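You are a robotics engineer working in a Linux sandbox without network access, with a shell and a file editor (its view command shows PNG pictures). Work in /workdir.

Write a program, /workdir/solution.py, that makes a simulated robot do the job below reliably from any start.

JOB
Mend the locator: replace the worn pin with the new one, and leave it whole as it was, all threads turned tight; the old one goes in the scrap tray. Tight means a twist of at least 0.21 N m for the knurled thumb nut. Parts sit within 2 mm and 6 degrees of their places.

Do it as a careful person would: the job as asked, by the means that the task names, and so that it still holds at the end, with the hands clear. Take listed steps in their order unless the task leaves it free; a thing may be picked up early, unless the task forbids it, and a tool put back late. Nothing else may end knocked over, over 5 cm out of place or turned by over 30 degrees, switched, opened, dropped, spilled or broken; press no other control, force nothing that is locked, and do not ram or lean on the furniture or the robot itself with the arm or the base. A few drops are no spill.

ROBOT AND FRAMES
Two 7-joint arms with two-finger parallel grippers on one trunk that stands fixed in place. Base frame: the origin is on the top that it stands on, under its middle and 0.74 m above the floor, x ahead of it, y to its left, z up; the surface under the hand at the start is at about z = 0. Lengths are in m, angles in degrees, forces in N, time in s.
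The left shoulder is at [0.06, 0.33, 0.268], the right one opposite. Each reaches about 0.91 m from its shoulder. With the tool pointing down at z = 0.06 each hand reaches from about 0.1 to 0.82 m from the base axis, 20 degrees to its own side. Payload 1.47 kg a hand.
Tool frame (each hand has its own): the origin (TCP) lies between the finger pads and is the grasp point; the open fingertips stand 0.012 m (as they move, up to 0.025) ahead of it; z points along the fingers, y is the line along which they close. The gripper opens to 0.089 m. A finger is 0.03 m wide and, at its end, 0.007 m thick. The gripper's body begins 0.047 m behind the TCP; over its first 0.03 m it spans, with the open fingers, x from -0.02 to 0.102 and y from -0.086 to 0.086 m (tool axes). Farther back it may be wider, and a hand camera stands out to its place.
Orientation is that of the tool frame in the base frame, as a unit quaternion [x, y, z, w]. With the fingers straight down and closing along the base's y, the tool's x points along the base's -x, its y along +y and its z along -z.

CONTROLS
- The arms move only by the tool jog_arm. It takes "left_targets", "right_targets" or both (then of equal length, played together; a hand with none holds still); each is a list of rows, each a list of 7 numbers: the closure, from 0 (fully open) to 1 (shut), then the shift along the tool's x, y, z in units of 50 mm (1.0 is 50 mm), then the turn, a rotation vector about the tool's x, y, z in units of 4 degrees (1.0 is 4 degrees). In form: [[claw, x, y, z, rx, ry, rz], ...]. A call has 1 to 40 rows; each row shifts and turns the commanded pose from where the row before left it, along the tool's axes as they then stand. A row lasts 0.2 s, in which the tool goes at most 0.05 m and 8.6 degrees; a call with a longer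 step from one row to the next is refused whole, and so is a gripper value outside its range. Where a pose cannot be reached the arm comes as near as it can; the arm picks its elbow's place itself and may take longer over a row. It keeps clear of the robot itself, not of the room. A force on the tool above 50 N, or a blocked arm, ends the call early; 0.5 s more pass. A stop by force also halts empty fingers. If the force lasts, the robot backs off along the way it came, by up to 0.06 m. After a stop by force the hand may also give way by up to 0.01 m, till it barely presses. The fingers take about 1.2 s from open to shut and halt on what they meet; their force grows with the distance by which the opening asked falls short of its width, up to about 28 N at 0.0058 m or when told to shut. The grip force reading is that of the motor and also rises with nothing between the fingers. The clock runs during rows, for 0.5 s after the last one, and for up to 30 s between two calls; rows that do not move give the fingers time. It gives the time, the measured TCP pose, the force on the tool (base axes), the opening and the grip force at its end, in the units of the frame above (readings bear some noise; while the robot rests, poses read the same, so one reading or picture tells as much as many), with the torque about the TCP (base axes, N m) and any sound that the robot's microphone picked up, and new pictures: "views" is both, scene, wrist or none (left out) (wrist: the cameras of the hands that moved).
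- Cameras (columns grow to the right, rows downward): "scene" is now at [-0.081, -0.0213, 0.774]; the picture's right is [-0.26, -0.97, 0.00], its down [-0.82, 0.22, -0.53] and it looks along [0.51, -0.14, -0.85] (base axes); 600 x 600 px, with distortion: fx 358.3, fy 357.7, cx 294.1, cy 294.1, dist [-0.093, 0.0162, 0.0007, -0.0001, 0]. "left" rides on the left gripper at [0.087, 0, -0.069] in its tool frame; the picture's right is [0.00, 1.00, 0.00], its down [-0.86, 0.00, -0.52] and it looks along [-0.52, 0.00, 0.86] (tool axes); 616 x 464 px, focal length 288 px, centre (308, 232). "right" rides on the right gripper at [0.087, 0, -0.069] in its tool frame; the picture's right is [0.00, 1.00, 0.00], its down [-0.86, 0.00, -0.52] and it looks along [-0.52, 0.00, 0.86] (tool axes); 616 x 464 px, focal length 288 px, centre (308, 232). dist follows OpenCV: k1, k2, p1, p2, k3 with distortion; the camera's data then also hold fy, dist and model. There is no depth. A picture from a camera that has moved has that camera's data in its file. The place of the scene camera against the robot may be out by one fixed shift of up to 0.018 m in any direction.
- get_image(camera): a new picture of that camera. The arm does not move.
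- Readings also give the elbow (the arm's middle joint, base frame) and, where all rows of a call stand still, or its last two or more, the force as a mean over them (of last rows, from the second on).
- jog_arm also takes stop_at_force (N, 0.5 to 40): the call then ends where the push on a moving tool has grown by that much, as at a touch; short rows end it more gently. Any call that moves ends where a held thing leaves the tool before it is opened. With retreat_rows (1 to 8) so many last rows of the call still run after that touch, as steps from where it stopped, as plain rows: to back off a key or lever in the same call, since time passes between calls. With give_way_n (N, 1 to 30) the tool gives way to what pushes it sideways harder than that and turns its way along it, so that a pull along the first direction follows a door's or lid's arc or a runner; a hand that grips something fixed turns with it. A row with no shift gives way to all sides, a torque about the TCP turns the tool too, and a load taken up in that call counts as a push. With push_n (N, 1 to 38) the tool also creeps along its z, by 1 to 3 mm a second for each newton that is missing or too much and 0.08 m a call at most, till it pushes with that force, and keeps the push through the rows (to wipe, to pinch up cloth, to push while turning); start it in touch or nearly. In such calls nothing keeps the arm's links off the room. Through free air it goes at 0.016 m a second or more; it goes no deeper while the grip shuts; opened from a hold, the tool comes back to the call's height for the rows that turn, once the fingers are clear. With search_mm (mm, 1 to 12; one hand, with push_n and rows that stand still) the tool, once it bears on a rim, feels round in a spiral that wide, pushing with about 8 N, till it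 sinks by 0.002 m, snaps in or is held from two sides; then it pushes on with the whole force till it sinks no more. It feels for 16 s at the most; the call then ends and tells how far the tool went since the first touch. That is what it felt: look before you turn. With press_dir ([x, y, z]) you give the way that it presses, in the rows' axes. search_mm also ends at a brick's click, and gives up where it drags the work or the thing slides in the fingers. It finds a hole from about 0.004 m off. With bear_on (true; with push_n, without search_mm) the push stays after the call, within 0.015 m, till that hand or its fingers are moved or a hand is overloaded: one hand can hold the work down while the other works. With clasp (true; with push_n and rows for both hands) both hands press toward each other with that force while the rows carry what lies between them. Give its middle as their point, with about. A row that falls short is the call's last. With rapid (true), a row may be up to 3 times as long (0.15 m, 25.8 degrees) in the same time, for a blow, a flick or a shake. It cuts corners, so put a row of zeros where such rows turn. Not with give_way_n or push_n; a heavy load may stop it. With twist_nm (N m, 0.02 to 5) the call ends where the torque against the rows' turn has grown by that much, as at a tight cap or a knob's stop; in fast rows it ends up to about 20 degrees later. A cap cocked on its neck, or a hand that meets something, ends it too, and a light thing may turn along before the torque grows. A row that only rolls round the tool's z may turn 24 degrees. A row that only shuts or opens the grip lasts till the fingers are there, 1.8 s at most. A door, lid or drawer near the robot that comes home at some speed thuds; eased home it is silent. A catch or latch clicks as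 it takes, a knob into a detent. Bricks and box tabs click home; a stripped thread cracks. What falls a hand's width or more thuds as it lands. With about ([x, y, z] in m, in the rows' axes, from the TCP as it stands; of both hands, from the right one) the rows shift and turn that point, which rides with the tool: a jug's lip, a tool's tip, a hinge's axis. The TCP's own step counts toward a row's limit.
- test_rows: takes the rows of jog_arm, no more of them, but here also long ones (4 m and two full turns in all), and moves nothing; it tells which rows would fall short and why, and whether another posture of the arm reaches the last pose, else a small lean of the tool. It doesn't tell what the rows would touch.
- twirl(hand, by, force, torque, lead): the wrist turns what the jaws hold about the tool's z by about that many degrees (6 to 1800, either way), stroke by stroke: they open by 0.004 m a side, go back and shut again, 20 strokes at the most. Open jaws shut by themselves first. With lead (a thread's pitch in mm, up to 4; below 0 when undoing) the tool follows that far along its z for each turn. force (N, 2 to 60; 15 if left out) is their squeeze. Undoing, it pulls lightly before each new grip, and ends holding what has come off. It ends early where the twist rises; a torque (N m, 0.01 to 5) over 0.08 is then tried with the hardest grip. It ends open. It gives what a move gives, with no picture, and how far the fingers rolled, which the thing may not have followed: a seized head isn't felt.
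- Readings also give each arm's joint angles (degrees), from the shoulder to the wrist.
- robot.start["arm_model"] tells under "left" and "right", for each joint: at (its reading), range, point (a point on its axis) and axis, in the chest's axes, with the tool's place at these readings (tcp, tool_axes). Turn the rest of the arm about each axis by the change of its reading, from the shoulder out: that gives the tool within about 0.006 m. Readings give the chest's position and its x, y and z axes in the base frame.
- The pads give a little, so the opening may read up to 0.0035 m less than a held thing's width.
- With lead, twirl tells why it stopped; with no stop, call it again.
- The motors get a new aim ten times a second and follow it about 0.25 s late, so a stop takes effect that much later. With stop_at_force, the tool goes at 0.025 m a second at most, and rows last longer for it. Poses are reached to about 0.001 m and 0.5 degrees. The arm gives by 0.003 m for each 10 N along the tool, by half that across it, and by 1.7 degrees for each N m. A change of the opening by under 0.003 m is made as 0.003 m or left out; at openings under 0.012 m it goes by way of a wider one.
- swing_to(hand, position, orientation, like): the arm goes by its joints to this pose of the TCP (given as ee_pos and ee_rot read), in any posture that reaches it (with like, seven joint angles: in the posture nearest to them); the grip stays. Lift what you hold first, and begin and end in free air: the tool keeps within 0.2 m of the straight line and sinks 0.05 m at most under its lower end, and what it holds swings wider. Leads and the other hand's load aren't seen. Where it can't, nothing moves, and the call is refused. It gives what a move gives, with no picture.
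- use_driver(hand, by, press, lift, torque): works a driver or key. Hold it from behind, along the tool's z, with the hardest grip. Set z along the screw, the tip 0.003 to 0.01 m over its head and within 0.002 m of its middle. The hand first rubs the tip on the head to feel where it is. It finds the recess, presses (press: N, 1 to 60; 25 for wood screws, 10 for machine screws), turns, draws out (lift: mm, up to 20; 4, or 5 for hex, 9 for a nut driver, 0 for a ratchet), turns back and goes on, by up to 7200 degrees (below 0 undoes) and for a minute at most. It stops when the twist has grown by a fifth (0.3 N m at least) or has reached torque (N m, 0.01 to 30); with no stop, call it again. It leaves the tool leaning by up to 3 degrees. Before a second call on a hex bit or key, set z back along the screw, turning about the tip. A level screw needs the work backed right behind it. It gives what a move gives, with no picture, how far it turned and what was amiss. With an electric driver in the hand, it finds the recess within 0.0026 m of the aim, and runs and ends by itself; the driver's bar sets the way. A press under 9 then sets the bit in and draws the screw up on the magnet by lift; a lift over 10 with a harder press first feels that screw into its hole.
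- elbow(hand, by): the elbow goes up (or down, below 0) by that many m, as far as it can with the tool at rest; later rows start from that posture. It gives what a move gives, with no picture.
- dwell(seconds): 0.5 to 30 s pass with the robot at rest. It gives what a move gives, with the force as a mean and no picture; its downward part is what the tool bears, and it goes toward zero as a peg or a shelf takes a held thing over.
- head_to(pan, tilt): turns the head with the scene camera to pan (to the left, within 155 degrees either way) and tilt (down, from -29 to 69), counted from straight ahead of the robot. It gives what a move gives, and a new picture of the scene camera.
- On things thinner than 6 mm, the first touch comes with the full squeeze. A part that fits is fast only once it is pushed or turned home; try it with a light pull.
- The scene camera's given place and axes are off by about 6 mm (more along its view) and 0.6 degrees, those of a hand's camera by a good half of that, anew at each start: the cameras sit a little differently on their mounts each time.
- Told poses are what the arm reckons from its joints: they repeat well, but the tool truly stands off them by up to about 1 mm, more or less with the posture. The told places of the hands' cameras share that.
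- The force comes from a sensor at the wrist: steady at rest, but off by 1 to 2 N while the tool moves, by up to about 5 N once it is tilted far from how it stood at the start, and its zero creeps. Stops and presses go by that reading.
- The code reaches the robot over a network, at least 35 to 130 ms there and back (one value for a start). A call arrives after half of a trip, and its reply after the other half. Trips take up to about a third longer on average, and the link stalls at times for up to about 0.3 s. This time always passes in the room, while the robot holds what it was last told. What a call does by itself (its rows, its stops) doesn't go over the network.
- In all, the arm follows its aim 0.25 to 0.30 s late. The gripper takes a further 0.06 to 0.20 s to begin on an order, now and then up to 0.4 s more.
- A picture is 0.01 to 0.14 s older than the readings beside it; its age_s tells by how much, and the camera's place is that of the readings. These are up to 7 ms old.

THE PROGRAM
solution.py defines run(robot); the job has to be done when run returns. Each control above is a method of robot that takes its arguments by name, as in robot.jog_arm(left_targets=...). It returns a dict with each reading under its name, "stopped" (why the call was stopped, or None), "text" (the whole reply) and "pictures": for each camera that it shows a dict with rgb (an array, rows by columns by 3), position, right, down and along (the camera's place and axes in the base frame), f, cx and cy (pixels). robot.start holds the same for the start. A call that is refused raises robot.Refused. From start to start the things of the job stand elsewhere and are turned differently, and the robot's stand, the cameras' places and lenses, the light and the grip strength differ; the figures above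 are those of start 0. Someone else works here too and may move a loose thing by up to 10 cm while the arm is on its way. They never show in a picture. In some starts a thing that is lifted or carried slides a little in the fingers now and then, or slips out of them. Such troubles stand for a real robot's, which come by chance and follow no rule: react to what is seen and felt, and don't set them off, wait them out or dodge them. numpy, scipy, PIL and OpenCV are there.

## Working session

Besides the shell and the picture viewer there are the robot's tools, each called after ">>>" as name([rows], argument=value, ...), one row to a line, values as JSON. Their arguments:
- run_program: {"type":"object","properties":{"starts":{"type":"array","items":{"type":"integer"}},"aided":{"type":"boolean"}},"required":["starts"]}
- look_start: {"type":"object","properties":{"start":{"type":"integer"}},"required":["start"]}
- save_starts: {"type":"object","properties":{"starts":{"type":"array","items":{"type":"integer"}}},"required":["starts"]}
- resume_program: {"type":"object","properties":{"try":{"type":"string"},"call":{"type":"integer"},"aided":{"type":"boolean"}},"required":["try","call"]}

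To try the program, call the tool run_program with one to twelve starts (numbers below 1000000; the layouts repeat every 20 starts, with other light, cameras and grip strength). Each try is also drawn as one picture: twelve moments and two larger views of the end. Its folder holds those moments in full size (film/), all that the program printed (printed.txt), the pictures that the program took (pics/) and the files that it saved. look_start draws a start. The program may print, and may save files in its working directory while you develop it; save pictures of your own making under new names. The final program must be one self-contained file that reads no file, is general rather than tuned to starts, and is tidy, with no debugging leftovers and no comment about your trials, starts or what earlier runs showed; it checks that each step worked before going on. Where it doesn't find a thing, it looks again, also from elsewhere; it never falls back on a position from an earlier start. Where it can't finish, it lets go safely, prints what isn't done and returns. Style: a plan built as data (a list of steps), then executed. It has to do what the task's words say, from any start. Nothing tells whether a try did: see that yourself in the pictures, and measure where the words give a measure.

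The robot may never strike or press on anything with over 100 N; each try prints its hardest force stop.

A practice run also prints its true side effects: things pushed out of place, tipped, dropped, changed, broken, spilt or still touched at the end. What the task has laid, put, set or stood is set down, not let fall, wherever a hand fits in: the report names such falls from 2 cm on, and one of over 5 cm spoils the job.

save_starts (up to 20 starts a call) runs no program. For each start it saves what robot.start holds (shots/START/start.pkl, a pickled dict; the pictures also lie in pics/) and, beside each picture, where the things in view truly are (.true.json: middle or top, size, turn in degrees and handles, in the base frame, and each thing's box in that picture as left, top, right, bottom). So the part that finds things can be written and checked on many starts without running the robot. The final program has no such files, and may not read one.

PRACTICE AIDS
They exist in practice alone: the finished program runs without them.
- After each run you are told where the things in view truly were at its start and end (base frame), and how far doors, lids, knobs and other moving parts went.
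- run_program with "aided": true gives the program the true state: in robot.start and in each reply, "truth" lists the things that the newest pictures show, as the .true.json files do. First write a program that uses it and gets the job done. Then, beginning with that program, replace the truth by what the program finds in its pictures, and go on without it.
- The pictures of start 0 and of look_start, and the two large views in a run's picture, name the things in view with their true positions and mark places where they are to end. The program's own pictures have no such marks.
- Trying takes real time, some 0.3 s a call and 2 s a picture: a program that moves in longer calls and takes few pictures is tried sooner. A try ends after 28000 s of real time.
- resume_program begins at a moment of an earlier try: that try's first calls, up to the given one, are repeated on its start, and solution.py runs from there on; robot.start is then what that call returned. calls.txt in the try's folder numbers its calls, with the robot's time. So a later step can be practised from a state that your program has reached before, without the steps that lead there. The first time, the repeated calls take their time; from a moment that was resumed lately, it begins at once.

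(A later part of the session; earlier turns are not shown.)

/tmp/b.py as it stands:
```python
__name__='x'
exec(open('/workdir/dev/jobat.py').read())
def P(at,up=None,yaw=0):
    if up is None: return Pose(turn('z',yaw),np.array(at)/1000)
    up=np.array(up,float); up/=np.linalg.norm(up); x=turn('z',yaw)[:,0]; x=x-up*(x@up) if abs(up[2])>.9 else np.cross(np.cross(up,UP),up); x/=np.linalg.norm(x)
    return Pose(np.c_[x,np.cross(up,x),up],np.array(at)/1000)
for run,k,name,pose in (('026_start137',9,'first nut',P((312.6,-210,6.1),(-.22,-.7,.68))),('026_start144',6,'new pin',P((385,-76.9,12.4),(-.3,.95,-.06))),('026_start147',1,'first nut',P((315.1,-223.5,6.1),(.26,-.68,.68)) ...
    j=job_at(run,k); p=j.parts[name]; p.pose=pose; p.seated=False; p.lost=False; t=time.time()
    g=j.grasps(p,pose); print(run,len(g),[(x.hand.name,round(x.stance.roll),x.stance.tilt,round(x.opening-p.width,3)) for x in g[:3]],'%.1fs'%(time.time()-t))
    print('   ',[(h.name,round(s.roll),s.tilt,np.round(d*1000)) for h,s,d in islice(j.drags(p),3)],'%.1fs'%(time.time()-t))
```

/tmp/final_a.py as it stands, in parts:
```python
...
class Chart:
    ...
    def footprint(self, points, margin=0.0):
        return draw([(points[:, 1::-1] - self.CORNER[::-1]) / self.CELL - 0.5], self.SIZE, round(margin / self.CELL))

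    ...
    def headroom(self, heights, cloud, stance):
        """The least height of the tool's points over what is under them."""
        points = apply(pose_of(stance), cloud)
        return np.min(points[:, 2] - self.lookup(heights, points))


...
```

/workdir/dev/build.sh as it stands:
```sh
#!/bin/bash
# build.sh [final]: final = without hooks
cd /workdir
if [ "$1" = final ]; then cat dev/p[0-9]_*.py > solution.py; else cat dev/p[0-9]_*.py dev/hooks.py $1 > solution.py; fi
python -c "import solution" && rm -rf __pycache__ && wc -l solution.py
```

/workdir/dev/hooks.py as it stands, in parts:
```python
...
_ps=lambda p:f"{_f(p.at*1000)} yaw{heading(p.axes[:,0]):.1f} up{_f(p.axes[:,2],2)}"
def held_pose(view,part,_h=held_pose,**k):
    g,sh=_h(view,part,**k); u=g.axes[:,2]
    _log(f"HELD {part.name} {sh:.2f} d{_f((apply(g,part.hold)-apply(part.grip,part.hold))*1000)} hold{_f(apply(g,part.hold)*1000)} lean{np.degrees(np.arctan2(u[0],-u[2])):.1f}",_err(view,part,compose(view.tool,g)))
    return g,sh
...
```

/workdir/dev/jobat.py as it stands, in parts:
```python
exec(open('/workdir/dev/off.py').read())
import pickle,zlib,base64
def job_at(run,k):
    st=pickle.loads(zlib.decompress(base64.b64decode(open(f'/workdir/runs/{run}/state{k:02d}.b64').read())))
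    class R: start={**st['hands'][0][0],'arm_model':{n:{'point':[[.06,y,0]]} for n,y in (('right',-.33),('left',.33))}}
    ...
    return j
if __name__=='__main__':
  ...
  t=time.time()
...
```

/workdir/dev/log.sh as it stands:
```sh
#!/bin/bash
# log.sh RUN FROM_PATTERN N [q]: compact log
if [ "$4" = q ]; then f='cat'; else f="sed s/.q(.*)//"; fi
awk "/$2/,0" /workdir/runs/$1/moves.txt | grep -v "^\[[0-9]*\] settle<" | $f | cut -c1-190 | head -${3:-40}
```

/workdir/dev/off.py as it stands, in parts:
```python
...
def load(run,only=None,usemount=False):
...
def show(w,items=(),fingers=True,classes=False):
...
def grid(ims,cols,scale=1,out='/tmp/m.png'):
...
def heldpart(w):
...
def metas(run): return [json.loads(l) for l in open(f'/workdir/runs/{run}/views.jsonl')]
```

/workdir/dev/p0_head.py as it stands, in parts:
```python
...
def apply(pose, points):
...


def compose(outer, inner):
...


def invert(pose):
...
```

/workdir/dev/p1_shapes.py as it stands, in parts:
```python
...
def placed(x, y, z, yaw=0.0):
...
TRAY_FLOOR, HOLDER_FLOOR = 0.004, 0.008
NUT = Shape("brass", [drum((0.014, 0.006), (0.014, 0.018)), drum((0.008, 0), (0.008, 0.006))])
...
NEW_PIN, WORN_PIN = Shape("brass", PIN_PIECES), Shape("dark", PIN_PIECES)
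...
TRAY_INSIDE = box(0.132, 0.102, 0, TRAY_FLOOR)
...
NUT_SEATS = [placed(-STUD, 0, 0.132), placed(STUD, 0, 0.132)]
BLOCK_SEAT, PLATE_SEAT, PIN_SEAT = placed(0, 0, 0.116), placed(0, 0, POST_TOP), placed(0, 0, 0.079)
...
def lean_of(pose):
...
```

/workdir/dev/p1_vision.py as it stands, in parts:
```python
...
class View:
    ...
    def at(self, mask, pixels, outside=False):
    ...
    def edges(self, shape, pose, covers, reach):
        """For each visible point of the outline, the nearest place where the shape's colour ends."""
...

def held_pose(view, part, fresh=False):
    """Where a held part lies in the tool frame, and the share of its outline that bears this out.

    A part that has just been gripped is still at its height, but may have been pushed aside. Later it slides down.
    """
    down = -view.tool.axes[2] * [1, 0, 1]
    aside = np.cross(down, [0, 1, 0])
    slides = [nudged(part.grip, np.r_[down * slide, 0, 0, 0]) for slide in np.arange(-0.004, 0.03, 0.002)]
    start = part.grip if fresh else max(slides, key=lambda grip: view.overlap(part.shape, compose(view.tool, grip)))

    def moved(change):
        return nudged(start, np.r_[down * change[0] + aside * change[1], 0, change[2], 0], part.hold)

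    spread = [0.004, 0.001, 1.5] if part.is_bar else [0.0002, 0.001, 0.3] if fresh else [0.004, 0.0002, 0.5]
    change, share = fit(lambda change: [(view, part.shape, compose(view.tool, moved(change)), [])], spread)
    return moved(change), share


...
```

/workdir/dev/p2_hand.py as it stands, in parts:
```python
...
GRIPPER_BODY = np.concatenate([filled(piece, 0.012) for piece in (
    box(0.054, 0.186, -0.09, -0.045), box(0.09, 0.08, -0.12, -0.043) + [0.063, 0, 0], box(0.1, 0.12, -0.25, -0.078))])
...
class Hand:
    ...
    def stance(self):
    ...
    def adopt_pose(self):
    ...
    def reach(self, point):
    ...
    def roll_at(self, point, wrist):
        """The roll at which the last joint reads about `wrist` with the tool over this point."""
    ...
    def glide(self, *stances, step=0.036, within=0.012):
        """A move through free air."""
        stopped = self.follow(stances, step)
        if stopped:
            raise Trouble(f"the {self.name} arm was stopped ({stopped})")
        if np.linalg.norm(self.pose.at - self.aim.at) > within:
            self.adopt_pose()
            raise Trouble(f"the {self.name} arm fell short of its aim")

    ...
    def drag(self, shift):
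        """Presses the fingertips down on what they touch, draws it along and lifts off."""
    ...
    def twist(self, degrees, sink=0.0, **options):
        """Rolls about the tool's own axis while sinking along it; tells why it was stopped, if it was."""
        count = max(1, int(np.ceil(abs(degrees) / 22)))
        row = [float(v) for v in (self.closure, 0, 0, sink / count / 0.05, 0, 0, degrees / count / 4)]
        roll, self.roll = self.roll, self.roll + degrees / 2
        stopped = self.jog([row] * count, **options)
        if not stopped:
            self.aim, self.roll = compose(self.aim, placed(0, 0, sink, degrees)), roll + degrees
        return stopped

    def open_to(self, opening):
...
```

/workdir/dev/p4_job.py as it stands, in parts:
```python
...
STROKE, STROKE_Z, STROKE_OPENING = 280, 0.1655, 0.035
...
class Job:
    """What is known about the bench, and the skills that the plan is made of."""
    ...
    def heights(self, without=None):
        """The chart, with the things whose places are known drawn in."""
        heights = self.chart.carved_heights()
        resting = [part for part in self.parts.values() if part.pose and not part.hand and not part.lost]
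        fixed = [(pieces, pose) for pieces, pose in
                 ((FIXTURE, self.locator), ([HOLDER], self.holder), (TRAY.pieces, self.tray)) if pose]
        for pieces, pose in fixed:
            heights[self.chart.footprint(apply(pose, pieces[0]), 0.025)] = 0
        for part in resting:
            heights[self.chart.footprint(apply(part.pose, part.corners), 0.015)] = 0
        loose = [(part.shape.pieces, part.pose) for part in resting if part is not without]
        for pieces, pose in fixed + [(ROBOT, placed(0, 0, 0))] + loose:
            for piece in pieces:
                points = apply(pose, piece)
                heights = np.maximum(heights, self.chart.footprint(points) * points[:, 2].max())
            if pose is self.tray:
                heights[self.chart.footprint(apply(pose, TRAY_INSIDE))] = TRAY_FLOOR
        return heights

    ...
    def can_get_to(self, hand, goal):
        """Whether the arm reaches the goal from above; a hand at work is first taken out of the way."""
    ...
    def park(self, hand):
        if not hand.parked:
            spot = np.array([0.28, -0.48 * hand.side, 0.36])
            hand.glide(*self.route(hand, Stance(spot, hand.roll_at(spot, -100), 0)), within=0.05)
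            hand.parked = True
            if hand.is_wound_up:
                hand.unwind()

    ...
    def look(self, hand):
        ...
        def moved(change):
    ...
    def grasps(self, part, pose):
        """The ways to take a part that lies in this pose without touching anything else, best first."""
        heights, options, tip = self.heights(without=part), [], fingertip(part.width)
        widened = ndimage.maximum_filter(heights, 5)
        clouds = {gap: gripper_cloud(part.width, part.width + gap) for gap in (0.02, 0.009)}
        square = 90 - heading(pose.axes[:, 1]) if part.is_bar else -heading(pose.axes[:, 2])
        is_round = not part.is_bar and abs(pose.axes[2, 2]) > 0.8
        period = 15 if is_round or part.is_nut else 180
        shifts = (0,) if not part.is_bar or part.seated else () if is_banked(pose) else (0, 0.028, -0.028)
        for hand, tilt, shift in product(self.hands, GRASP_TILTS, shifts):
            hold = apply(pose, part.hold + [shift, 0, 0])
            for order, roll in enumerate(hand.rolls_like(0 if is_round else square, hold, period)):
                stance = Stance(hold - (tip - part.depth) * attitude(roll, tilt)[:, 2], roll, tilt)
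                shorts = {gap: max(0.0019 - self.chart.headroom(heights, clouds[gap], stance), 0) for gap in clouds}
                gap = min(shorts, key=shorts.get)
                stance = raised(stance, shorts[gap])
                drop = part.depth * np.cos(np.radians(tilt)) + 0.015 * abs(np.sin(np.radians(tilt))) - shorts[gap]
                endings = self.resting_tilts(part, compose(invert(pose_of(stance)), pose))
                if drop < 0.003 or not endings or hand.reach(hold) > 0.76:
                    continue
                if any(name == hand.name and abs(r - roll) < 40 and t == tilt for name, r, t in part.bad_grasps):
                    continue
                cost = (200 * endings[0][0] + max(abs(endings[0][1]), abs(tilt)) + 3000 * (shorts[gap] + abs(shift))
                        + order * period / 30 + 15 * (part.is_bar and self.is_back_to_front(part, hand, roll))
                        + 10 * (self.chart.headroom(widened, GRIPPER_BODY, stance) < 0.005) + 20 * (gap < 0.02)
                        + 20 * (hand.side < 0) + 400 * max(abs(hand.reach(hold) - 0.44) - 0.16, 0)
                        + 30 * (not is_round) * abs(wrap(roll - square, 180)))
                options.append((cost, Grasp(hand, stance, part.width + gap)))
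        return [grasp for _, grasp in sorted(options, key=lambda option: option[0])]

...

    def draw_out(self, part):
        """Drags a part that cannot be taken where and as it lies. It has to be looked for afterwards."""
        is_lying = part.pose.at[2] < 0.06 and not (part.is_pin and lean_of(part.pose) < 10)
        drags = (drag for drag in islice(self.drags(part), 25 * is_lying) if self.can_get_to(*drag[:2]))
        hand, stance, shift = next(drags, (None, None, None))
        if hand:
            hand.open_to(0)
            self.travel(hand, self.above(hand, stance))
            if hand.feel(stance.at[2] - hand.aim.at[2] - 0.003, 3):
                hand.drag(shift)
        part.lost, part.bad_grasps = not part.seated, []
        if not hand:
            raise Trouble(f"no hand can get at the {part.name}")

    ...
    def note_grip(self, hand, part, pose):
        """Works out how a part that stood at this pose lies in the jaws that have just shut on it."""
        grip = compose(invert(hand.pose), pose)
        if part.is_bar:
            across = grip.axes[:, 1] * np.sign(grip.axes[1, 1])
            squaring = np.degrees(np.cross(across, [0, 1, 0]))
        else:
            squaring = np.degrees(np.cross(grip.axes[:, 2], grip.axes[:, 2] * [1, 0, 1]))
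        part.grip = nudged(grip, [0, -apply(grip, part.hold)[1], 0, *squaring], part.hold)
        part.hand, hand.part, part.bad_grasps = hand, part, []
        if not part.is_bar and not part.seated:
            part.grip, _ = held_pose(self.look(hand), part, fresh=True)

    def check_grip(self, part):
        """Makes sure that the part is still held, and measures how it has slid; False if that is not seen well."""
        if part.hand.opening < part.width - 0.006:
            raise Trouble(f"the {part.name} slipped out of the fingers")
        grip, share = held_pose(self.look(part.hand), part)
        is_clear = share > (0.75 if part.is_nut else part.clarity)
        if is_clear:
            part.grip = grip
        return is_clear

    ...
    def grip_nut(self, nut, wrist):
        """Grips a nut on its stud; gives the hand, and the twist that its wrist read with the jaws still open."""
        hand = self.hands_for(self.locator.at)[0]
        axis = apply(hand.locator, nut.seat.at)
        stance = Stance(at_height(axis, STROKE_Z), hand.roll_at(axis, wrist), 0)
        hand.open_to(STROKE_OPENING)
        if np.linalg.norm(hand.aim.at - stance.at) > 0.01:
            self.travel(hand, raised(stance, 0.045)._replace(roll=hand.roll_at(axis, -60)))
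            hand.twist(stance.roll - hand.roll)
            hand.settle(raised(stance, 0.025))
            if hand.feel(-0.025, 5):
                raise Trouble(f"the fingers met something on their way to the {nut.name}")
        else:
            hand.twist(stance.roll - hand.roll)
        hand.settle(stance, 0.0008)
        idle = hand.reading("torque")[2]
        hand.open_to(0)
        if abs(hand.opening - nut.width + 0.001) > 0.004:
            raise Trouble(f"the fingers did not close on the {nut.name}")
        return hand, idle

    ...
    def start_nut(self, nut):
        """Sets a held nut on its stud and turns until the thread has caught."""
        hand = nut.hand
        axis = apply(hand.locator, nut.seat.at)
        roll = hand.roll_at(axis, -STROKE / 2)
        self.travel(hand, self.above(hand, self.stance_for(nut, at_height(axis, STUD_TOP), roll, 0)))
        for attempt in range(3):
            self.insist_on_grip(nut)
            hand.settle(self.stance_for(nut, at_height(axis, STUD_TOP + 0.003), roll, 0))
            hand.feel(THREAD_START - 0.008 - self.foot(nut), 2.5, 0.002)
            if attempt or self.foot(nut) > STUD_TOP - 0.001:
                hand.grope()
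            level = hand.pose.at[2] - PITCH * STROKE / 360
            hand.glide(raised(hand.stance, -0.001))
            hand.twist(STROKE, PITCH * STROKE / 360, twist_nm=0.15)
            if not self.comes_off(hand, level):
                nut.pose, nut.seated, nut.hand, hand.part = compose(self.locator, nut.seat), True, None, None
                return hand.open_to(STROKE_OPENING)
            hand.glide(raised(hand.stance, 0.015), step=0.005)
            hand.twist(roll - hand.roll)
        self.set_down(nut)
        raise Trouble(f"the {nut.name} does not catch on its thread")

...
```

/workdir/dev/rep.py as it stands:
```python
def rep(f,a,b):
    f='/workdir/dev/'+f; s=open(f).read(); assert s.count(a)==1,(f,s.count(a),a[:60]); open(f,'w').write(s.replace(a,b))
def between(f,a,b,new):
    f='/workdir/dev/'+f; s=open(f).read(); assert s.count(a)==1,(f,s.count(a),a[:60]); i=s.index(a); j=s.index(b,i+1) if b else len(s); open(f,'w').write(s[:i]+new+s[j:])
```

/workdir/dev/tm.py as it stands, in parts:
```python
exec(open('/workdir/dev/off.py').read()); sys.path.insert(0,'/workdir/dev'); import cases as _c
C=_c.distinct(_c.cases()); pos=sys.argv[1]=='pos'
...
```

```bash
cd /workdir && python - <<'EOF'
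exec(open('dev/rep.py').read())
rep('p2_hand.py','''        if np.linalg.norm(self.pose.at - self.aim.at) > within:
            self.adopt_pose()
''','''        self.check_arrival(within)

    def check_arrival(self, within):
        miss = compose(invert(self.aim), self.pose)
        if max(np.linalg.norm(miss.at), 0.08 * Rotation.from_matrix(miss.axes).magnitude()) > within:
            self.adopt_pose()
''')
rep('p2_hand.py','''            self.aim, self.roll = compose(self.aim, placed(0, 0, sink, degrees)), roll + degrees
''','''            self.aim = compose(self.aim, placed(0, 0, sink, degrees))
            self.check_arrival(0.012)
            self.roll = roll + degrees
''')
rep('p4_job.py','''        """Grips a nut on its stud; gives the hand, and the twist that its wrist read with the jaws still open."""''',
'''        """Grips a nut on its stud with the wrist wound that far in the way of tightening.

        Gives the hand, and the twist that its wrist read with the jaws still open.
        """''')
rep('p4_job.py','hand.roll_at(axis, wrist), 0)\n        hand.open_to(STROKE','hand.roll_at(axis, wrist * hand.side), 0)\n        hand.open_to(STROKE')
rep('p4_job.py','roll = hand.roll_at(axis, -STROKE / 2)','roll = hand.roll_at(axis, -STROKE / 2 * hand.side)')
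rep('p4_job.py','''            if not hand.parked:
                if not hand.part and''','''            if not hand.parked:
                hand.adopt_pose()
                if not hand.part and''')
rep('p4_job.py','heights[self.chart.footprint(apply(pose, TRAY_INSIDE))] = TRAY_FLOOR','heights[self.chart.footprint(apply(pose, TRAY_INSIDE), 0.005)] = TRAY_FLOOR')
rep('p4_job.py','''                        + 10 * (self.chart.headroom(widened, GRIPPER_BODY, stance) < 0.005) + 20 * (gap < 0.02)
''','''                        + 10 * (self.chart.headroom(widened, GRIPPER_BODY, stance) < 0.005)
                        + 10 * (self.chart.headroom(widened, clouds[gap], stance) < 0) + 20 * (gap < 0.02)
''')
rep('p4_job.py','''        is_lying = part.pose.at[2] < 0.06 and not (part.is_pin and lean_of(part.pose) < 10)
        drags = (drag for drag in islice(self.drags(part), 25 * is_lying) if self.can_get_to(*drag[:2]))
''','''        is_lying = part.pose.at[2] < 0.06 and not (part.is_pin and lean_of(part.pose) < 10)
        can_slide = is_lying and not self.is_in_tray(part)
        drags = (drag for drag in islice(self.drags(part), 25 * can_slide) if self.can_get_to(*drag[:2]))
''')
rep('p4_job.py','''    def draw_out(self, part):
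        """Drags a part that cannot be taken where and as it lies. It has to be looked for afterwards."""''','''    def is_in_tray(self, part):
        middle = apply(part.pose, part.body.mean(axis=0))
        return np.all(np.abs(apply(invert(self.tray), middle))[:2] < TRAY_INSIDE.max(axis=0)[:2])

    def draw_out(self, part):
        """Drags a part on the table that cannot be taken where and as it lies. It has to be looked for afterwards."""''')
EOF
cat > dev/lefty.py <<'EOF'

# ======== DEV: prefer the left hand
def _hf(s,point,_h=Job.hands_for):
    h=_h(s,point)
    return s.hands[::-1] if s.hands[1].reach(point)<.56 else h
Job.hands_for=_hf
EOF
dev/build.sh dev/lefty.py; cat >> /tmp/b.py <<'EOF'
for run,k,name,tray,pose in (('028_start137',9,'first nut',(340.4,-210.4,90.4),P((304.6,-147.1,10.1),(.51,-.52,.68))),('028_start147',1,'first nut',(292.6,-265,80.8),P((333.2,-225.1,10.1),(-.11,.72,.68))),('028_start148',3,'rest block',(330.1,-336.1,100.6),P((350.8,-326.1,4),None,95.3))):
    j=job_at(run,k); p=j.parts[name]; p.pose=pose; p.seated=False; p.lost=False; j.tray=placed(tray[0]/1e3,tray[1]/1e3,0,tray[2])
    g=j.grasps(p,pose); print(run,j.is_in_tray(p),len(g),[(x.hand.name,round(x.stance.roll),x.stance.tilt,round(x.opening-p.width,3)) for x in g[:3]])
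EOF
python /tmp/b.py | grep -v "^    "
```

```text
1653 solution.py
026_start137 18 [('right', 167, 0, 0.02), ('left', -13, 0, 0.02), ('left', -193, 0, 0.02)] 0.2s
026_start144 0 [] 0.0s
026_start147 170 [('right', 69, 15, 0.02), ('right', 69, 30, 0.02), ('right', 249, -15, 0.02)] 0.3s
026_start148 44 [('right', 254, -15, 0.009), ('right', 254, 0, 0.009), ('right', 254, 15, 0.009)] 0.1s
024_start140 0 [] 0.1s
028_start137 True 32 [('right', 226, -15, 0.009), ('right', 46, 30, 0.009), ('right', 226, 0, 0.009)]
028_start147 True 0 []
028_start148 True 5 [('right', 85, 45, 0.009), ('right', 85, 30, 0.009), ('right', 85, 45, 0.009)]
```

>>> run_program(starts=[153,154,155,156], aided=true)

```text
start 153: the program ran to its end; ended at 958 s after 563 calls; force stops 0; side effects: none; picture: runs/029_start153/film.png
truly, at the start (base frame, m): new pin middle [0.39, 0.25, 0.053], turned -90.0 degrees; blue keeper plate middle [0.335, 0.05, 0.11], turned -90.0 degrees; black rest block middle [0.335, 0.05, 0.127], turned -90.0 degrees; knurled thumb nut middle [0.335, 0.092, 0.141], turned -90.0 degrees; knurled thumb nut middle [0.335, 0.008, 0.141], turned -90.0 degrees; worn pin middle [0.335, 0.05, 0.124], turned -90.0 degrees; loc scrap top [0.435, -0.191, 0.004], turned -110.0 degrees; scrap tray middle [0.435, -0.191, 0.018], turned -110.0 degrees; leaflet middle [0.594, 0.149, 0.133], turned -81.0 degrees
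truly, at the end (base frame, m): new pin middle [0.335, 0.05, 0.124], turned -45.0 degrees; blue keeper plate middle [0.335, 0.05, 0.11], turned -90.0 degrees; black rest block middle [0.334, 0.05, 0.127], turned -90.0 degrees; knurled thumb nut middle [0.335, 0.092, 0.141], turned 61.0 degrees; knurled thumb nut middle [0.335, 0.008, 0.141], turned -125.0 degrees; worn pin middle [0.438, -0.186, 0.014], turned 142.0 degrees; loc scrap top [0.435, -0.191, 0.004], turned -110.0 degrees
screw on the second nut: the second nut did not sit properly in the fingers
The locator is mended.

start 154: the program ran to its end; ended at 1080 s after 706 calls; force stops 0; side effects: none; picture: runs/029_start154/film.png
truly, at the start (base frame, m): new pin middle [0.34, 0.2, 0.053], turned -90.0 degrees; blue keeper plate middle [0.285, 0.0, 0.11], turned -90.0 degrees; black rest block middle [0.285, 0.0, 0.127], turned -90.0 degrees; knurled thumb nut middle [0.285, 0.042, 0.141], turned -90.0 degrees; knurled thumb nut middle [0.285, -0.042, 0.141], turned -90.0 degrees; worn pin middle [0.285, 0.0, 0.124], turned -90.0 degrees; loc scrap top [0.269, -0.2, 0.004], turned -59.0 degrees; leaflet middle [0.583, 0.071, 0.133], turned -92.0 degrees; scrap tray middle [0.269, -0.2, 0.018], turned -59.0 degrees
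truly, at the end (base frame, m): new pin middle [0.285, 0.0, 0.124], turned -135.0 degrees; blue keeper plate middle [0.285, 0.001, 0.11], turned -90.0 degrees; black rest block middle [0.285, 0.0, 0.127], turned -90.0 degrees; knurled thumb nut middle [0.367, 0.462, 0.009], turned 65.0 degrees; knurled thumb nut middle [0.285, -0.042, 0.141], turned 168.0 degrees; worn pin middle [0.26, -0.202, 0.014], turned 38.0 degrees; loc scrap top [0.269, -0.2, 0.004], turned -59.0 degrees
screw on the second nut: the second nut did not sit properly in the fingers
screw on the second nut: the second nut did not sit properly in the fingers
screw on the second nut: the second nut did not sit properly in the fingers
screw on the second nut: the second nut did not sit properly in the fingers
screw on the second nut: the second nut did not sit properly in the fingers
screw on the second nut: the second nut did not sit properly in the fingers
screw on the second nut: the second nut did not sit properly in the fingers
screw on the second nut: the second nut did not sit properly in the fingers
Not done: screw on the second nut; make sure that the first nut is still tight; make sure that the worn pin still lies in the tray; take the hands clear

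start 155: the program ran to its end; ended at 1229 s after 763 calls; force stops 0; side effects: none; picture: runs/029_start155/film.png
truly, at the start (base frame, m): new pin middle [0.34, 0.2, 0.053], turned -90.0 degrees; blue keeper plate middle [0.285, 0.0, 0.11], turned -90.0 degrees; black rest block middle [0.285, 0.0, 0.127], turned -90.0 degrees; knurled thumb nut middle [0.285, 0.042, 0.141], turned -90.0 degrees; knurled thumb nut middle [0.285, -0.042, 0.141], turned -90.0 degrees; worn pin middle [0.285, 0.0, 0.124], turned -90.0 degrees; loc scrap top [0.28, -0.243, 0.004], turned -91.0 degrees; leaflet middle [0.507, 0.129, 0.133], turned -92.0 degrees; scrap tray middle [0.28, -0.243, 0.018], turned -91.0 degrees
truly, at the end (base frame, m): new pin middle [0.285, 0.0, 0.124], turned -135.0 degrees; blue keeper plate middle [0.285, 0.0, 0.11], turned -90.0 degrees; black rest block middle [0.285, -0.001, 0.127], turned -90.0 degrees; knurled thumb nut middle [0.299, 0.485, 0.009], turned 140.0 degrees; knurled thumb nut middle [0.285, -0.042, 0.141], turned -148.0 degrees; worn pin middle [0.283, -0.242, 0.013], turned -163.0 degrees; loc scrap top [0.28, -0.243, 0.004], turned -91.0 degrees; scrap tray middle [0.28, -0.243, 0.018], turned -91.0 degrees
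screw on the second nut: the second nut did not sit properly in the fingers
screw on the second nut: the second nut did not sit properly in the fingers
screw on the second nut: the left hand lost what it held
screw on the second nut: the second nut did not sit properly in the fingers
screw on the second nut: the second nut did not sit properly in the fingers
screw on the second nut: the second nut did not sit properly in the fingers
screw on the second nut: the left hand lost what it held
screw on the second nut: the left hand lost what it held
Not done: screw on the second nut; make sure that the first nut is still tight; make sure that the worn pin still lies in the tray; take the hands clear

start 156: the program ran to its end; ended at 1201 s after 789 calls; force stops 0; side effects: none; picture: runs/029_start156/film.png
truly, at the start (base frame, m): new pin middle [0.39, 0.25, 0.053], turned -90.0 degrees; blue keeper plate middle [0.335, 0.05, 0.11], turned -90.0 degrees; black rest block middle [0.335, 0.05, 0.127], turned -90.0 degrees; knurled thumb nut middle [0.335, 0.092, 0.141], turned -90.0 degrees; knurled thumb nut middle [0.335, 0.008, 0.141], turned -90.0 degrees; worn pin middle [0.335, 0.05, 0.124], turned -90.0 degrees; loc scrap top [0.317, -0.174, 0.004], turned -58.0 degrees; scrap tray middle [0.317, -0.174, 0.018], turned -58.0 degrees; leaflet middle [0.625, 0.019, 0.133], turned -89.0 degrees
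truly, at the end (base frame, m): new pin middle [0.335, 0.05, 0.124], turned -90.0 degrees; blue keeper plate middle [0.335, 0.05, 0.11], turned -90.0 degrees; black rest block middle [0.335, 0.05, 0.127], turned -90.0 degrees; knurled thumb nut middle [0.335, 0.092, 0.141], turned -10.0 degrees; knurled thumb nut middle [0.335, 0.008, 0.141], turned -114.0 degrees; worn pin middle [0.31, -0.177, 0.013], turned 55.0 degrees; loc scrap top [0.317, -0.174, 0.004], turned -58.0 degrees
screw on the second nut: the left hand lost what it held
screw on the second nut: the second nut did not sit properly in the fingers
screw on the second nut: the second nut did not sit properly in the fingers
screw on the second nut: the left hand lost what it held
screw on the second nut: the second nut did not sit properly in the fingers
screw on the second nut: the second nut did not sit properly in the fingers
screw on the second nut: the second nut did not sit properly in the fingers
The locator is mended.
```

```bash
cd /workdir && dev/log.sh 029_start155 "===== screw on the second" 62 | cut -c1-175
```

```text
[722] ===== screw on the second nut calls 411
[724] open_to<approach<take l (284.9 -41.8 210.7) r-142.3 t0.1 F(0.1 -0.6 -0.6) T-0.04 w48.4  
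[730] travel<approach<take l (406.1 551.8 59.1) r-135.2 t0.0 F(-0.7 -0.6 -0.4) T-0.05 w48.4  
[730] VIEW 55 approach<take<fetch
[730] CONFIRM second nut True ov0.96 sh0.92 d(0.2 -0.4 0.0) (407.5 550.6 0.0) yaw150.1 up(-0.00 0.00 1.00) ERR(-0.5 0.6 0.0) yaw69.1 ttilt0
[734] feel<take<fetch l (406.6 550.8 28.2) r-135.2 t0.0 F(-0.4 -0.4 -0.4) T-0.04 w48.4  
[736] open_to<take<fetch l (406.9 550.8 28.6) r-135.2 t0.1 F(-0.4 -0.5 -0.2) T-0.04 w27.7  
[736] VIEW 56 note_grip<take<fetch
[736] HELD second nut 0.94 d(-0.2 0.0 -0.0) hold(0.4 0.0 16.6) lean0.1 ERR(-0.8 0.5 0.0) yaw69.1 ttilt0
[738] feel<take<fetch l (407.1 550.7 47.6) r-135.1 t0.1 F(-0.2 -0.8 -0.6) T-0.04 w27.7  
[738] VIEW 57 check_grip<take<fetch
[738] HELD second nut 0.96 d(-0.0 0.0 -0.0) hold(0.3 0.0 16.6) lean-0.1 ERR(-0.6 0.5 0.0) yaw69.0 ttilt0
[746] travel<start_nut<screw_on l (284.9 42.2 188.6) r91.9 t-0.1 F(-0.6 -0.5 -0.9) T-0.04 w26.9  
[746] VIEW 58 check_grip<insist_on_grip<start_nut
[746] HELD second nut 0.68 d(0.0 0.0 -0.2) hold(0.4 0.0 16.4) lean-0.0 ERR(0.0 -0.5 0.2) yaw74.8 ttilt1
[752] travel<set_down<insist_on_grip l (319.8 528.8 43.0) r91.9 t0.1 F(-0.3 -0.9 -0.9) T-0.04 w26.9  
[752] VIEW 59 check_grip<lower<set_down
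[752] HELD second nut 0.92 d(0.0 0.0 -0.3) hold(0.4 0.0 16.3) lean-0.0 ERR(-0.2 0.2 0.7) yaw74.9 ttilt0
[754] feel<lower<set_down l (319.8 528.0 28.1) r91.9 t-0.0 F(-0.1 -1.1 -0.6) T-0.04 w26.1: th 
[756] open_to<let_go<lower l (320.2 528.3 28.2) r91.9 t-0.0 F(-0.1 -0.6 -0.3) T-0.05 w44.1  
[757] let_go<lower<set_down l (320.0 528.0 60.0) r92.1 t0.2 F(-0.1 -0.2 -0.5) T-0.03 w44.1  
[757] VIEW 60 set_down<insist_on_grip<start_nut
[757] CONFIRM second nut True ov0.98 sh0.99 d(0.9 0.5 0.0) (320.6 528.8 0.0) yaw-77.1 up(0.00 0.00 1.00) ERR(-0.4 -0.2 0.0) yaw82.9 ttilt0
[757] TROUBLE the second nut did not sit properly in the fingers
[758] feel<recover l (320.0 528.1 59.7) r91.9 t-0.0 F(0.0 -0.5 -0.6) T-0.04 w44.1  
[760] travel<views_round<likely_places l (319.9 529.5 270.4) r112.2 t-0.1 F(-0.3 -0.2 -0.6) T-0.05 w44.1  
[760] VIEW 61 views_round<likely_places<search
[766] travel<views_round<likely_places l (321.3 529.8 269.5) r-107.7 t0.0 F(0.2 -0.5 0.0) T-0.04 w44.1  
[766] VIEW 62 views_round<likely_places<search
[768] travel<views_round<examine l (319.9 530.2 127.2) r-92.8 t0.2 F(-0.4 -0.7 0.1) T-0.04 w44.1  
[768] VIEW 63 views_round<examine<search
[773] travel<views_round<examine l (320.6 529.9 127.2) r152.3 t0.0 F(-0.1 -1.1 0.0) T-0.05 w44.1  
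[773] VIEW 64 views_round<examine<search
[778] travel<views_round<examine l (320.6 530.7 127.2) r37.3 t-0.4 F(-0.1 -0.9 0.1) T-0.04 w44.1  
[778] VIEW 65 views_round<examine<search
[778] MEASURE second nut (320.1 529.5 7.5) (0) 0.91 (320.3 529.7 0.0) yaw-1.9 up(-0.00 0.00 1.00) ERR(-0.7 0.7 0.0) yaw-21.9 ttilt0
[780] open_to<approach<take l (320.6 530.7 127.2) r37.5 t-0.4 F(-0.2 -0.9 0.2) T-0.05 w48.0  
[786] travel<approach<take l (320.3 529.6 59.8) r-150.3 t0.4 F(-0.5 -0.8 0.3) T-0.04 w48.0  
[786] VIEW 66 approach<take<fetch
[786] CONFIRM second nut True ov0.96 sh0.96 d(-0.2 -0.4 0.0) (320.2 529.3 0.0) yaw-1.9 up(-0.00 0.00 1.00) ERR(-0.8 0.3 0.0) yaw-21.9 ttilt0
[789] feel<take<fetch l (320.1 529.1 28.3) r-150.5 t0.4 F(0.1 -1.0 -0.1) T-0.04 w48.0  
[791] open_to<take<fetch l (320.2 529.1 28.6) r-150.3 t0.1 F(-0.3 -0.8 0.4) T-0.04 w27.7  
[791] VIEW 67 note_grip<take<fetch
[791] HELD second nut 1.00 d(0.2 0.0 0.0) hold(0.0 0.0 16.6) lean0.1 ERR(-0.8 0.0 -0.0) yaw-21.9 ttilt0
[793] feel<take<fetch l (320.4 529.5 46.9) r-150.3 t0.0 F(-0.2 -1.0 -0.7) T-0.05 w27.7  
[793] VIEW 68 check_grip<take<fetch
[793] HELD second nut 1.00 d(-0.0 0.0 -0.1) hold(0.0 0.0 16.6) lean-0.1 ERR(-0.6 0.4 0.3) yaw-21.9 ttilt0
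[800] travel<start_nut<screw_on l (287.6 42.5 191.4) r91.6 t-0.3 F(-0.4 -0.7 -0.8) T-0.04 w27.7  
[800] VIEW 69 check_grip<insist_on_grip<start_nut
[800] HELD second nut 0.66 d(0.0 0.0 0.1) hold(0.0 0.0 16.6) lean-0.0 ERR(0.7 -0.6 -0.2) yaw-21.9 ttilt0
[806] travel<set_down<insist_on_grip l (320.6 528.9 44.4) r91.7 t-0.4 F(-0.1 -0.9 -0.7) T-0.04 w27.7  
[806] VIEW 70 check_grip<lower<set_down
[806] HELD second nut 0.96 d(0.0 0.0 -0.0) hold(0.0 0.0 16.5) lean-0.0 ERR(-0.4 -0.2 -0.1) yaw-21.9 ttilt0
[808] feel<lower<set_down l (321.1 528.6 27.8) r91.7 t-0.4 F(-0.3 -0.7 0.0) T-0.03 w27.7: th 
[810] open_to<let_go<lower l (321.1 528.6 27.7) r91.7 t-0.4 F(-0.4 -0.7 -0.1) T-0.04 w43.7  
[811] let_go<lower<set_down l (321.4 527.9 59.8) r91.8 t-0.2 F(-0.5 -0.9 -0.8) T-0.05 w43.7  
[811] VIEW 71 set_down<insist_on_grip<start_nut
[811] CONFIRM second nut True ov0.97 sh0.99 d(0.5 0.3 0.0) (321.6 528.8 0.0) yaw116.1 up(0.00 0.00 1.00) ERR(0.6 -0.2 0.0) yaw-21.9 ttilt0
[811] TROUBLE the second nut did not sit properly in the fingers
[812] feel<recover l (321.3 528.1 60.0) r91.7 t-0.4 F(0.0 -0.8 -0.5) T-0.04 w43.7  
[814] travel<views_round<likely_places l (321.2 529.6 269.7) r112.4 t0.2 F(-0.3 -0.8 -0.7) T-0.04 w43.7  
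[814] VIEW 72 views_round<likely_places<search
```

```bash
cd /workdir && python -c "
import cv2,numpy as np
a=[cv2.imread(f'runs/029_start155/v{k:03d}.png')[120:420,130:490] for k in (58,69)]
cv2.imwrite('/tmp/m.png',cv2.resize(np.hstack(a),None,fx=1.5,fy=1.5))"; grep -B7 "TROUBLE the left hand lost" runs/029_start155/moves.txt | sed 's/ q(.*)//' | cut -c1-170 | head -26; grep -h "HELD .* nut" -B1 runs/02[1-9]_*/moves.txt | grep -A1 "insist_on_grip<start_nut" | grep HELD | awk '{print $3,$5}' | sort | uniq -c | awk '{printf "%s:%s×%s ",$2,$3,$1}'
```

```text
[872] settle<take<fetch l (374.2 573.0 27.4) r-150.0 t0.1 F(-0.1 -0.8 0.0) T-0.04 w47.6  
[874] open_to<take<fetch l (374.2 573.1 27.4) r-150.0 t0.0 F(0.0 -0.6 0.3) T-0.04 w26.9  
[874] VIEW 84 note_grip<take<fetch
[874] HELD second nut 0.96 d(-0.0 0.0 0.0) hold(0.3 0.0 15.4) lean0.0 ERR(-0.5 0.1 0.0) yaw44.8 ttilt0
[876] feel<take<fetch l (374.1 572.7 44.9) r-150.0 t0.1 F(-0.1 -0.8 -0.8) T-0.05 w26.9  
[876] VIEW 85 check_grip<take<fetch
[876] HELD second nut 1.00 d(-0.0 0.0 -0.1) hold(0.2 0.0 15.3) lean-0.1 ERR(-0.6 -0.3 0.6) yaw44.7 ttilt0
[876] TROUBLE the left hand lost what it held
--
[1124] HELD second nut 0.94 d(-0.2 0.0 -0.0) hold(-0.4 0.0 15.6) lean-0.0 ERR(-0.4 0.5 0.0) yaw-67.0 ttilt0
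[1126] feel<take<fetch l (322.3 527.6 45.9) r-150.2 t0.0 F(0.0 -0.9 -0.4) T-0.04 w27.7  
[1126] VIEW 136 check_grip<take<fetch
[1126] HELD second nut 1.00 d(-0.0 0.0 -0.1) hold(-0.5 0.0 15.5) lean-0.1 ERR(-0.1 -0.2 0.4) yaw-67.0 ttilt0
[1133] travel<start_nut<screw_on l (286.5 42.3 187.2) r91.6 t0.1 F(0.1 -0.4 -0.9) T-0.03 w27.7  
[1133] VIEW 137 check_grip<insist_on_grip<start_nut
[1133] HELD second nut 0.63 d(0.0 0.0 0.1) hold(-0.4 0.0 15.6) lean-0.1 ERR(-0.5 -0.1 -0.4) yaw-67.9 ttilt0
[1133] TROUBLE the left hand lost what it held
--
[1218] settle<take<fetch l (318.0 523.3 27.9) r-150.2 t-0.1 F(0.5 -0.9 -0.3) T-0.02 w48.4  
[1220] open_to<take<fetch l (318.0 523.3 27.8) r-150.2 t-0.1 F(0.2 -0.8 -0.2) T-0.02 w27.7  
[1220] VIEW 149 note_grip<take<fetch
[1220] HELD second nut 0.96 d(-0.2 0.0 -0.0) hold(-0.5 0.0 15.8) lean-0.1 ERR(-0.4 1.5 0.0) yaw-9.2 ttilt0
[1221] feel<take<fetch l (317.7 522.8 45.7) r-150.2 t-0.1 F(0.2 -1.3 -1.1) T-0.04 w27.7  
[1221] VIEW 150 check_grip<take<fetch
[1221] HELD second nut 0.98 d(-0.0 0.0 -0.1) hold(-0.5 0.0 15.7) lean-0.2 ERR(-0.7 1.0 0.0) yaw-9.2 ttilt0
[1221] TROUBLE the left hand lost what it held
first:0.67×1 first:0.72×1 first:0.81×2 first:0.83×1 first:0.86×1 first:0.88×1 first:0.89×2 first:0.90×3 first:0.91×3 first:0.92×2 first:0.93×3 first:0.94×2 first:0.96×3 first:0.98×9 first:1.00×4 second:0.45×1 second:0.47×1 second:0.49×5 second:0.50×1 second:0.51×2 second:0.52×3 second:0.53×7 second:0.54×11 second:0.55×8 second:0.57×22 second:0.59×9 second:0.60×2 second:0.61×6 second:0.62×1 second:0.63×3 second:0.64×4 second:0.65×3 second:0.66×2 second:0.67×1 second:0.68×6 second:0.70×6 second:0.71×2 second:0.72×3 second:0.73×3 second:0.74×4 second:0.75×2 second:0.76×2 second:0.77×1 second:0.81×3 second:0.83×5 second:0.84×6 second:0.86×14 second:0.88×6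 second:0.90×1 second:0.91×9 second:0.93×3 second:0.94×3 second:0.95×1 second:0.96×3 second:0.98×10 second:1.00×9 
```

View /tmp/m.png

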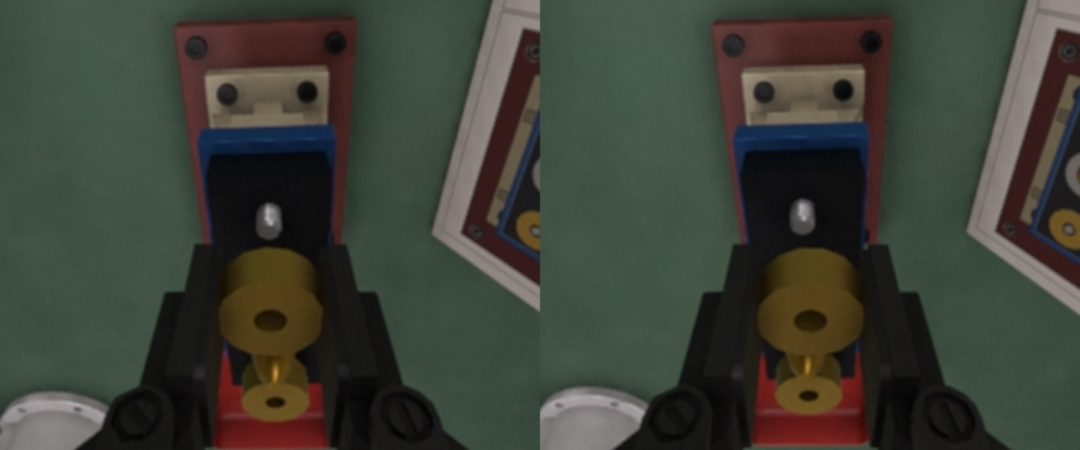

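```bash
cd /workdir && cat dev/off.py; python - <<'EOF'
exec(open('dev/rep.py').read())
rep('p1_vision.py','''def held_pose(view, part, fresh=False):
    """Where a held part lies in the tool frame, and the share of its outline that bears this out.

    A part that has just been gripped is still at its height, but may have been pushed aside. Later it slides down.
    """''','''def held_pose(view, part, lookalikes, fresh=False):
    """Where a held part lies in the tool frame, and the share of its outline that bears this out.

    A part that has just been gripped is still at its height, but may have been pushed aside. Later it slides down.
    Its outline cannot be seen against the lookalikes, things of its own colour.
    """''')
rep('p1_vision.py','compose(view.tool, moved(change)), [])], spread)','compose(view.tool, moved(change)), lookalikes)], spread)')
rep('p4_job.py','held_pose(self.look(hand), part, fresh=True)','held_pose(self.look(hand), part, self.lookalikes(part), fresh=True)')
rep('p4_job.py','held_pose(self.look(part.hand), part)','held_pose(self.look(part.hand), part, self.lookalikes(part))')
rep('p4_job.py','''    def check_grip(self, part):''','''    def lookalikes(self, part):
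        return [(other.shape, other.pose) for other in self.parts.values()
                if other.shape.colour == part.shape.colour and not other.hand and not other.lost]

    def check_grip(self, part):''')
rep('hooks.py','def held_pose(view,part,_h=held_pose,**k):\n    g,sh=_h(view,part,**k)','def held_pose(view,part,la,_h=held_pose,**k):\n    g,sh=_h(view,part,la,**k)')
EOF
dev/build.sh
```

```text
# offline helpers: loads the parts and recorded views
import json,glob,os,sys,time
import numpy as np,cv2
np.set_printoptions(precision=2,suppress=True,linewidth=200)
_src=''.join(open(f).read() for f in sorted(glob.glob('/workdir/dev/p[0-9]_*.py')))
exec(compile(_src,'parts','exec'))
def load(run,only=None,usemount=False):
    cams={'left':Camera(),'right':Camera()}; out={}; first=set()
    for l in open(f'/workdir/runs/{run}/views.jsonl'):
        v=json.loads(l)
        if only is not None and v['n'] not in only and v['hand'] in first: continue
        first.add(v['hand'])
        p=dict(v['pic']); p['rgb']=cv2.imread(f'/workdir/runs/{run}/v{v["n"]:03d}.png')[...,::-1]
        c=cams[v['hand']]
        if usemount and v['mount']: c.mount=np.array(v['mount'])
        w=View(c,p,np.array(v['at']),v['opening']); w.meta=v; out[v['n']]=w
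    return out
def truth(w,name): return [t for t in w.meta['truth'] or [] if t['name']==name]
def show(w,items=(),fingers=True,classes=False):
    im=np.ascontiguousarray(w.rgb[...,::-1].astype(np.uint8))
    if classes:
        im=np.full_like(im,200)
        for k,c in dict(green=(60,140,60),brass=(0,220,255),blue=(255,80,0),red=(0,0,255),dark=(0,0,0),grey=(90,60,90)).items(): im[w.masks[k]]=c
    if fingers: cv2.drawContours(im,cv2.findContours(w.hidden.astype(np.uint8),cv2.RETR_LIST,cv2.CHAIN_APPROX_NONE)[0],-1,(255,0,255),1)
    for sh,po in items:
        pts,_=w.outline(sh,po)
        for q in np.round(w.project(apply(po,pts))).astype(int):
            if 0<=q[0]<616 and 0<=q[1]<464: im[q[1],q[0]]=(255,255,255)
    return im
def grid(ims,cols,scale=1,out='/tmp/m.png'):
    ims=[cv2.resize(i,None,fx=scale,fy=scale,interpolation=cv2.INTER_AREA if scale<1 else cv2.INTER_NEAREST) for i in ims]
    while len(ims)%cols: ims.append(ims[0]*0)
    cv2.imwrite(out,np.vstack([np.hstack(ims[i:i+cols]) for i in range(0,len(ims),cols)]))
def mkpart(name): return new_parts()[name]
def heldpart(w):
    h=w.meta['held']; p=mkpart(h['name']); p.grip=Pose(np.array(h['axes']),np.array(h['at'])); return p
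def metas(run): return [json.loads(l) for l in open(f'/workdir/runs/{run}/views.jsonl')]
1652 solution.py
```

```bash
cd /workdir && cat > /tmp/h.py <<'EOF'
exec(open('/workdir/dev/off.py').read())
import re
out=[]
for run in sorted(os.listdir('runs')):
    if not re.match('02[156789]_',run) or not os.path.exists(f'runs/{run}/views.jsonl'): continue
    ms=[m for m in metas(run) if 'insist_on_grip<start_nut' in m['who'] and m['who'].startswith('check_grip')]
    if not ms: continue
    vs=load(run,{m['n'] for m in ms},True)
    for m in ms[:4]:
        w=vs[m['n']]; w.camera.mount=np.array(m['mount']); p=heldpart(w); L=placed(*m['loc'][:2],0,m['loc'][3])
        la=[(NEW_PIN,compose(L,PIN_SEAT))]+([(NUT,compose(L,NUT_SEATS[0]))] if 'second' in p.name else [])
        a=held_pose(w,p,[]); b=held_pose(w,p,la)
        n=w.edges(NUT,compose(w.tool,b[0]),la,2).tried
        out.append((b[1],a[1],n,run,m['n'],p.name,np.abs(a[0].at-b[0].at).max()*1e3))
out.sort()
for o in out[:14]: print('%.2f (was %.2f) n%d %s %d %s d%.1f'%o)
print(len(out),np.percentile([o[0] for o in out],[10,25,50]),max(o[-1] for o in out))
EOF
python /tmp/h.py
```

```text
0.53 (was 0.53) n47 021_start122 67 second nut d0.0
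0.55 (was 0.55) n47 021_start122 66 second nut d0.0
0.60 (was 0.65) n12 029_start154 86 second nut d0.1
0.64 (was 0.64) n47 021_start122 65 second nut d0.0
0.67 (was 0.67) n45 028_start147 168 first nut d0.0
0.72 (was 0.72) n47 025_start138 80 first nut d0.0
0.80 (was 0.71) n16 029_start153 64 second nut d0.0
0.81 (was 0.81) n46 025_start138 79 first nut d0.0
0.81 (was 0.81) n48 021_start129 53 first nut d0.0
0.83 (was 0.83) n46 028_start140 77 first nut d0.0
0.85 (was 0.74) n17 029_start154 75 second nut d0.1
0.86 (was 0.86) n49 025_start141 88 first nut d0.0
0.88 (was 0.88) n48 028_start144 60 first nut d0.0
0.89 (was 0.89) n47 021_start130 54 first nut d0.0
73 [0.81 0.9  0.95] 0.2981756188884868
```

```bash
cd /workdir && cat > /tmp/h2.py <<'EOF'
exec(open('/workdir/dev/off.py').read())
ims=[]
for run,n in (('021_start122',65),('021_start122',67),('028_start147',168),('025_start138',80),('029_start154',86),('029_start153',64)):
    w=load(run,{n},True)[n]; w.camera.mount=np.array(w.meta['mount']); p=heldpart(w); g,_=held_pose(w,p,[])
    ims.append(show(w,[(NUT,compose(w.tool,g))],False)[220:400,220:400])
grid(ims,6,1)
EOF
python /tmp/h2.py; python -c "
import cv2; i=cv2.imread('/tmp/m.png'); cv2.imwrite('/tmp/m.png',cv2.resize(i,None,fx=1.3,fy=1.3))"
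```

```text
(no output)
```

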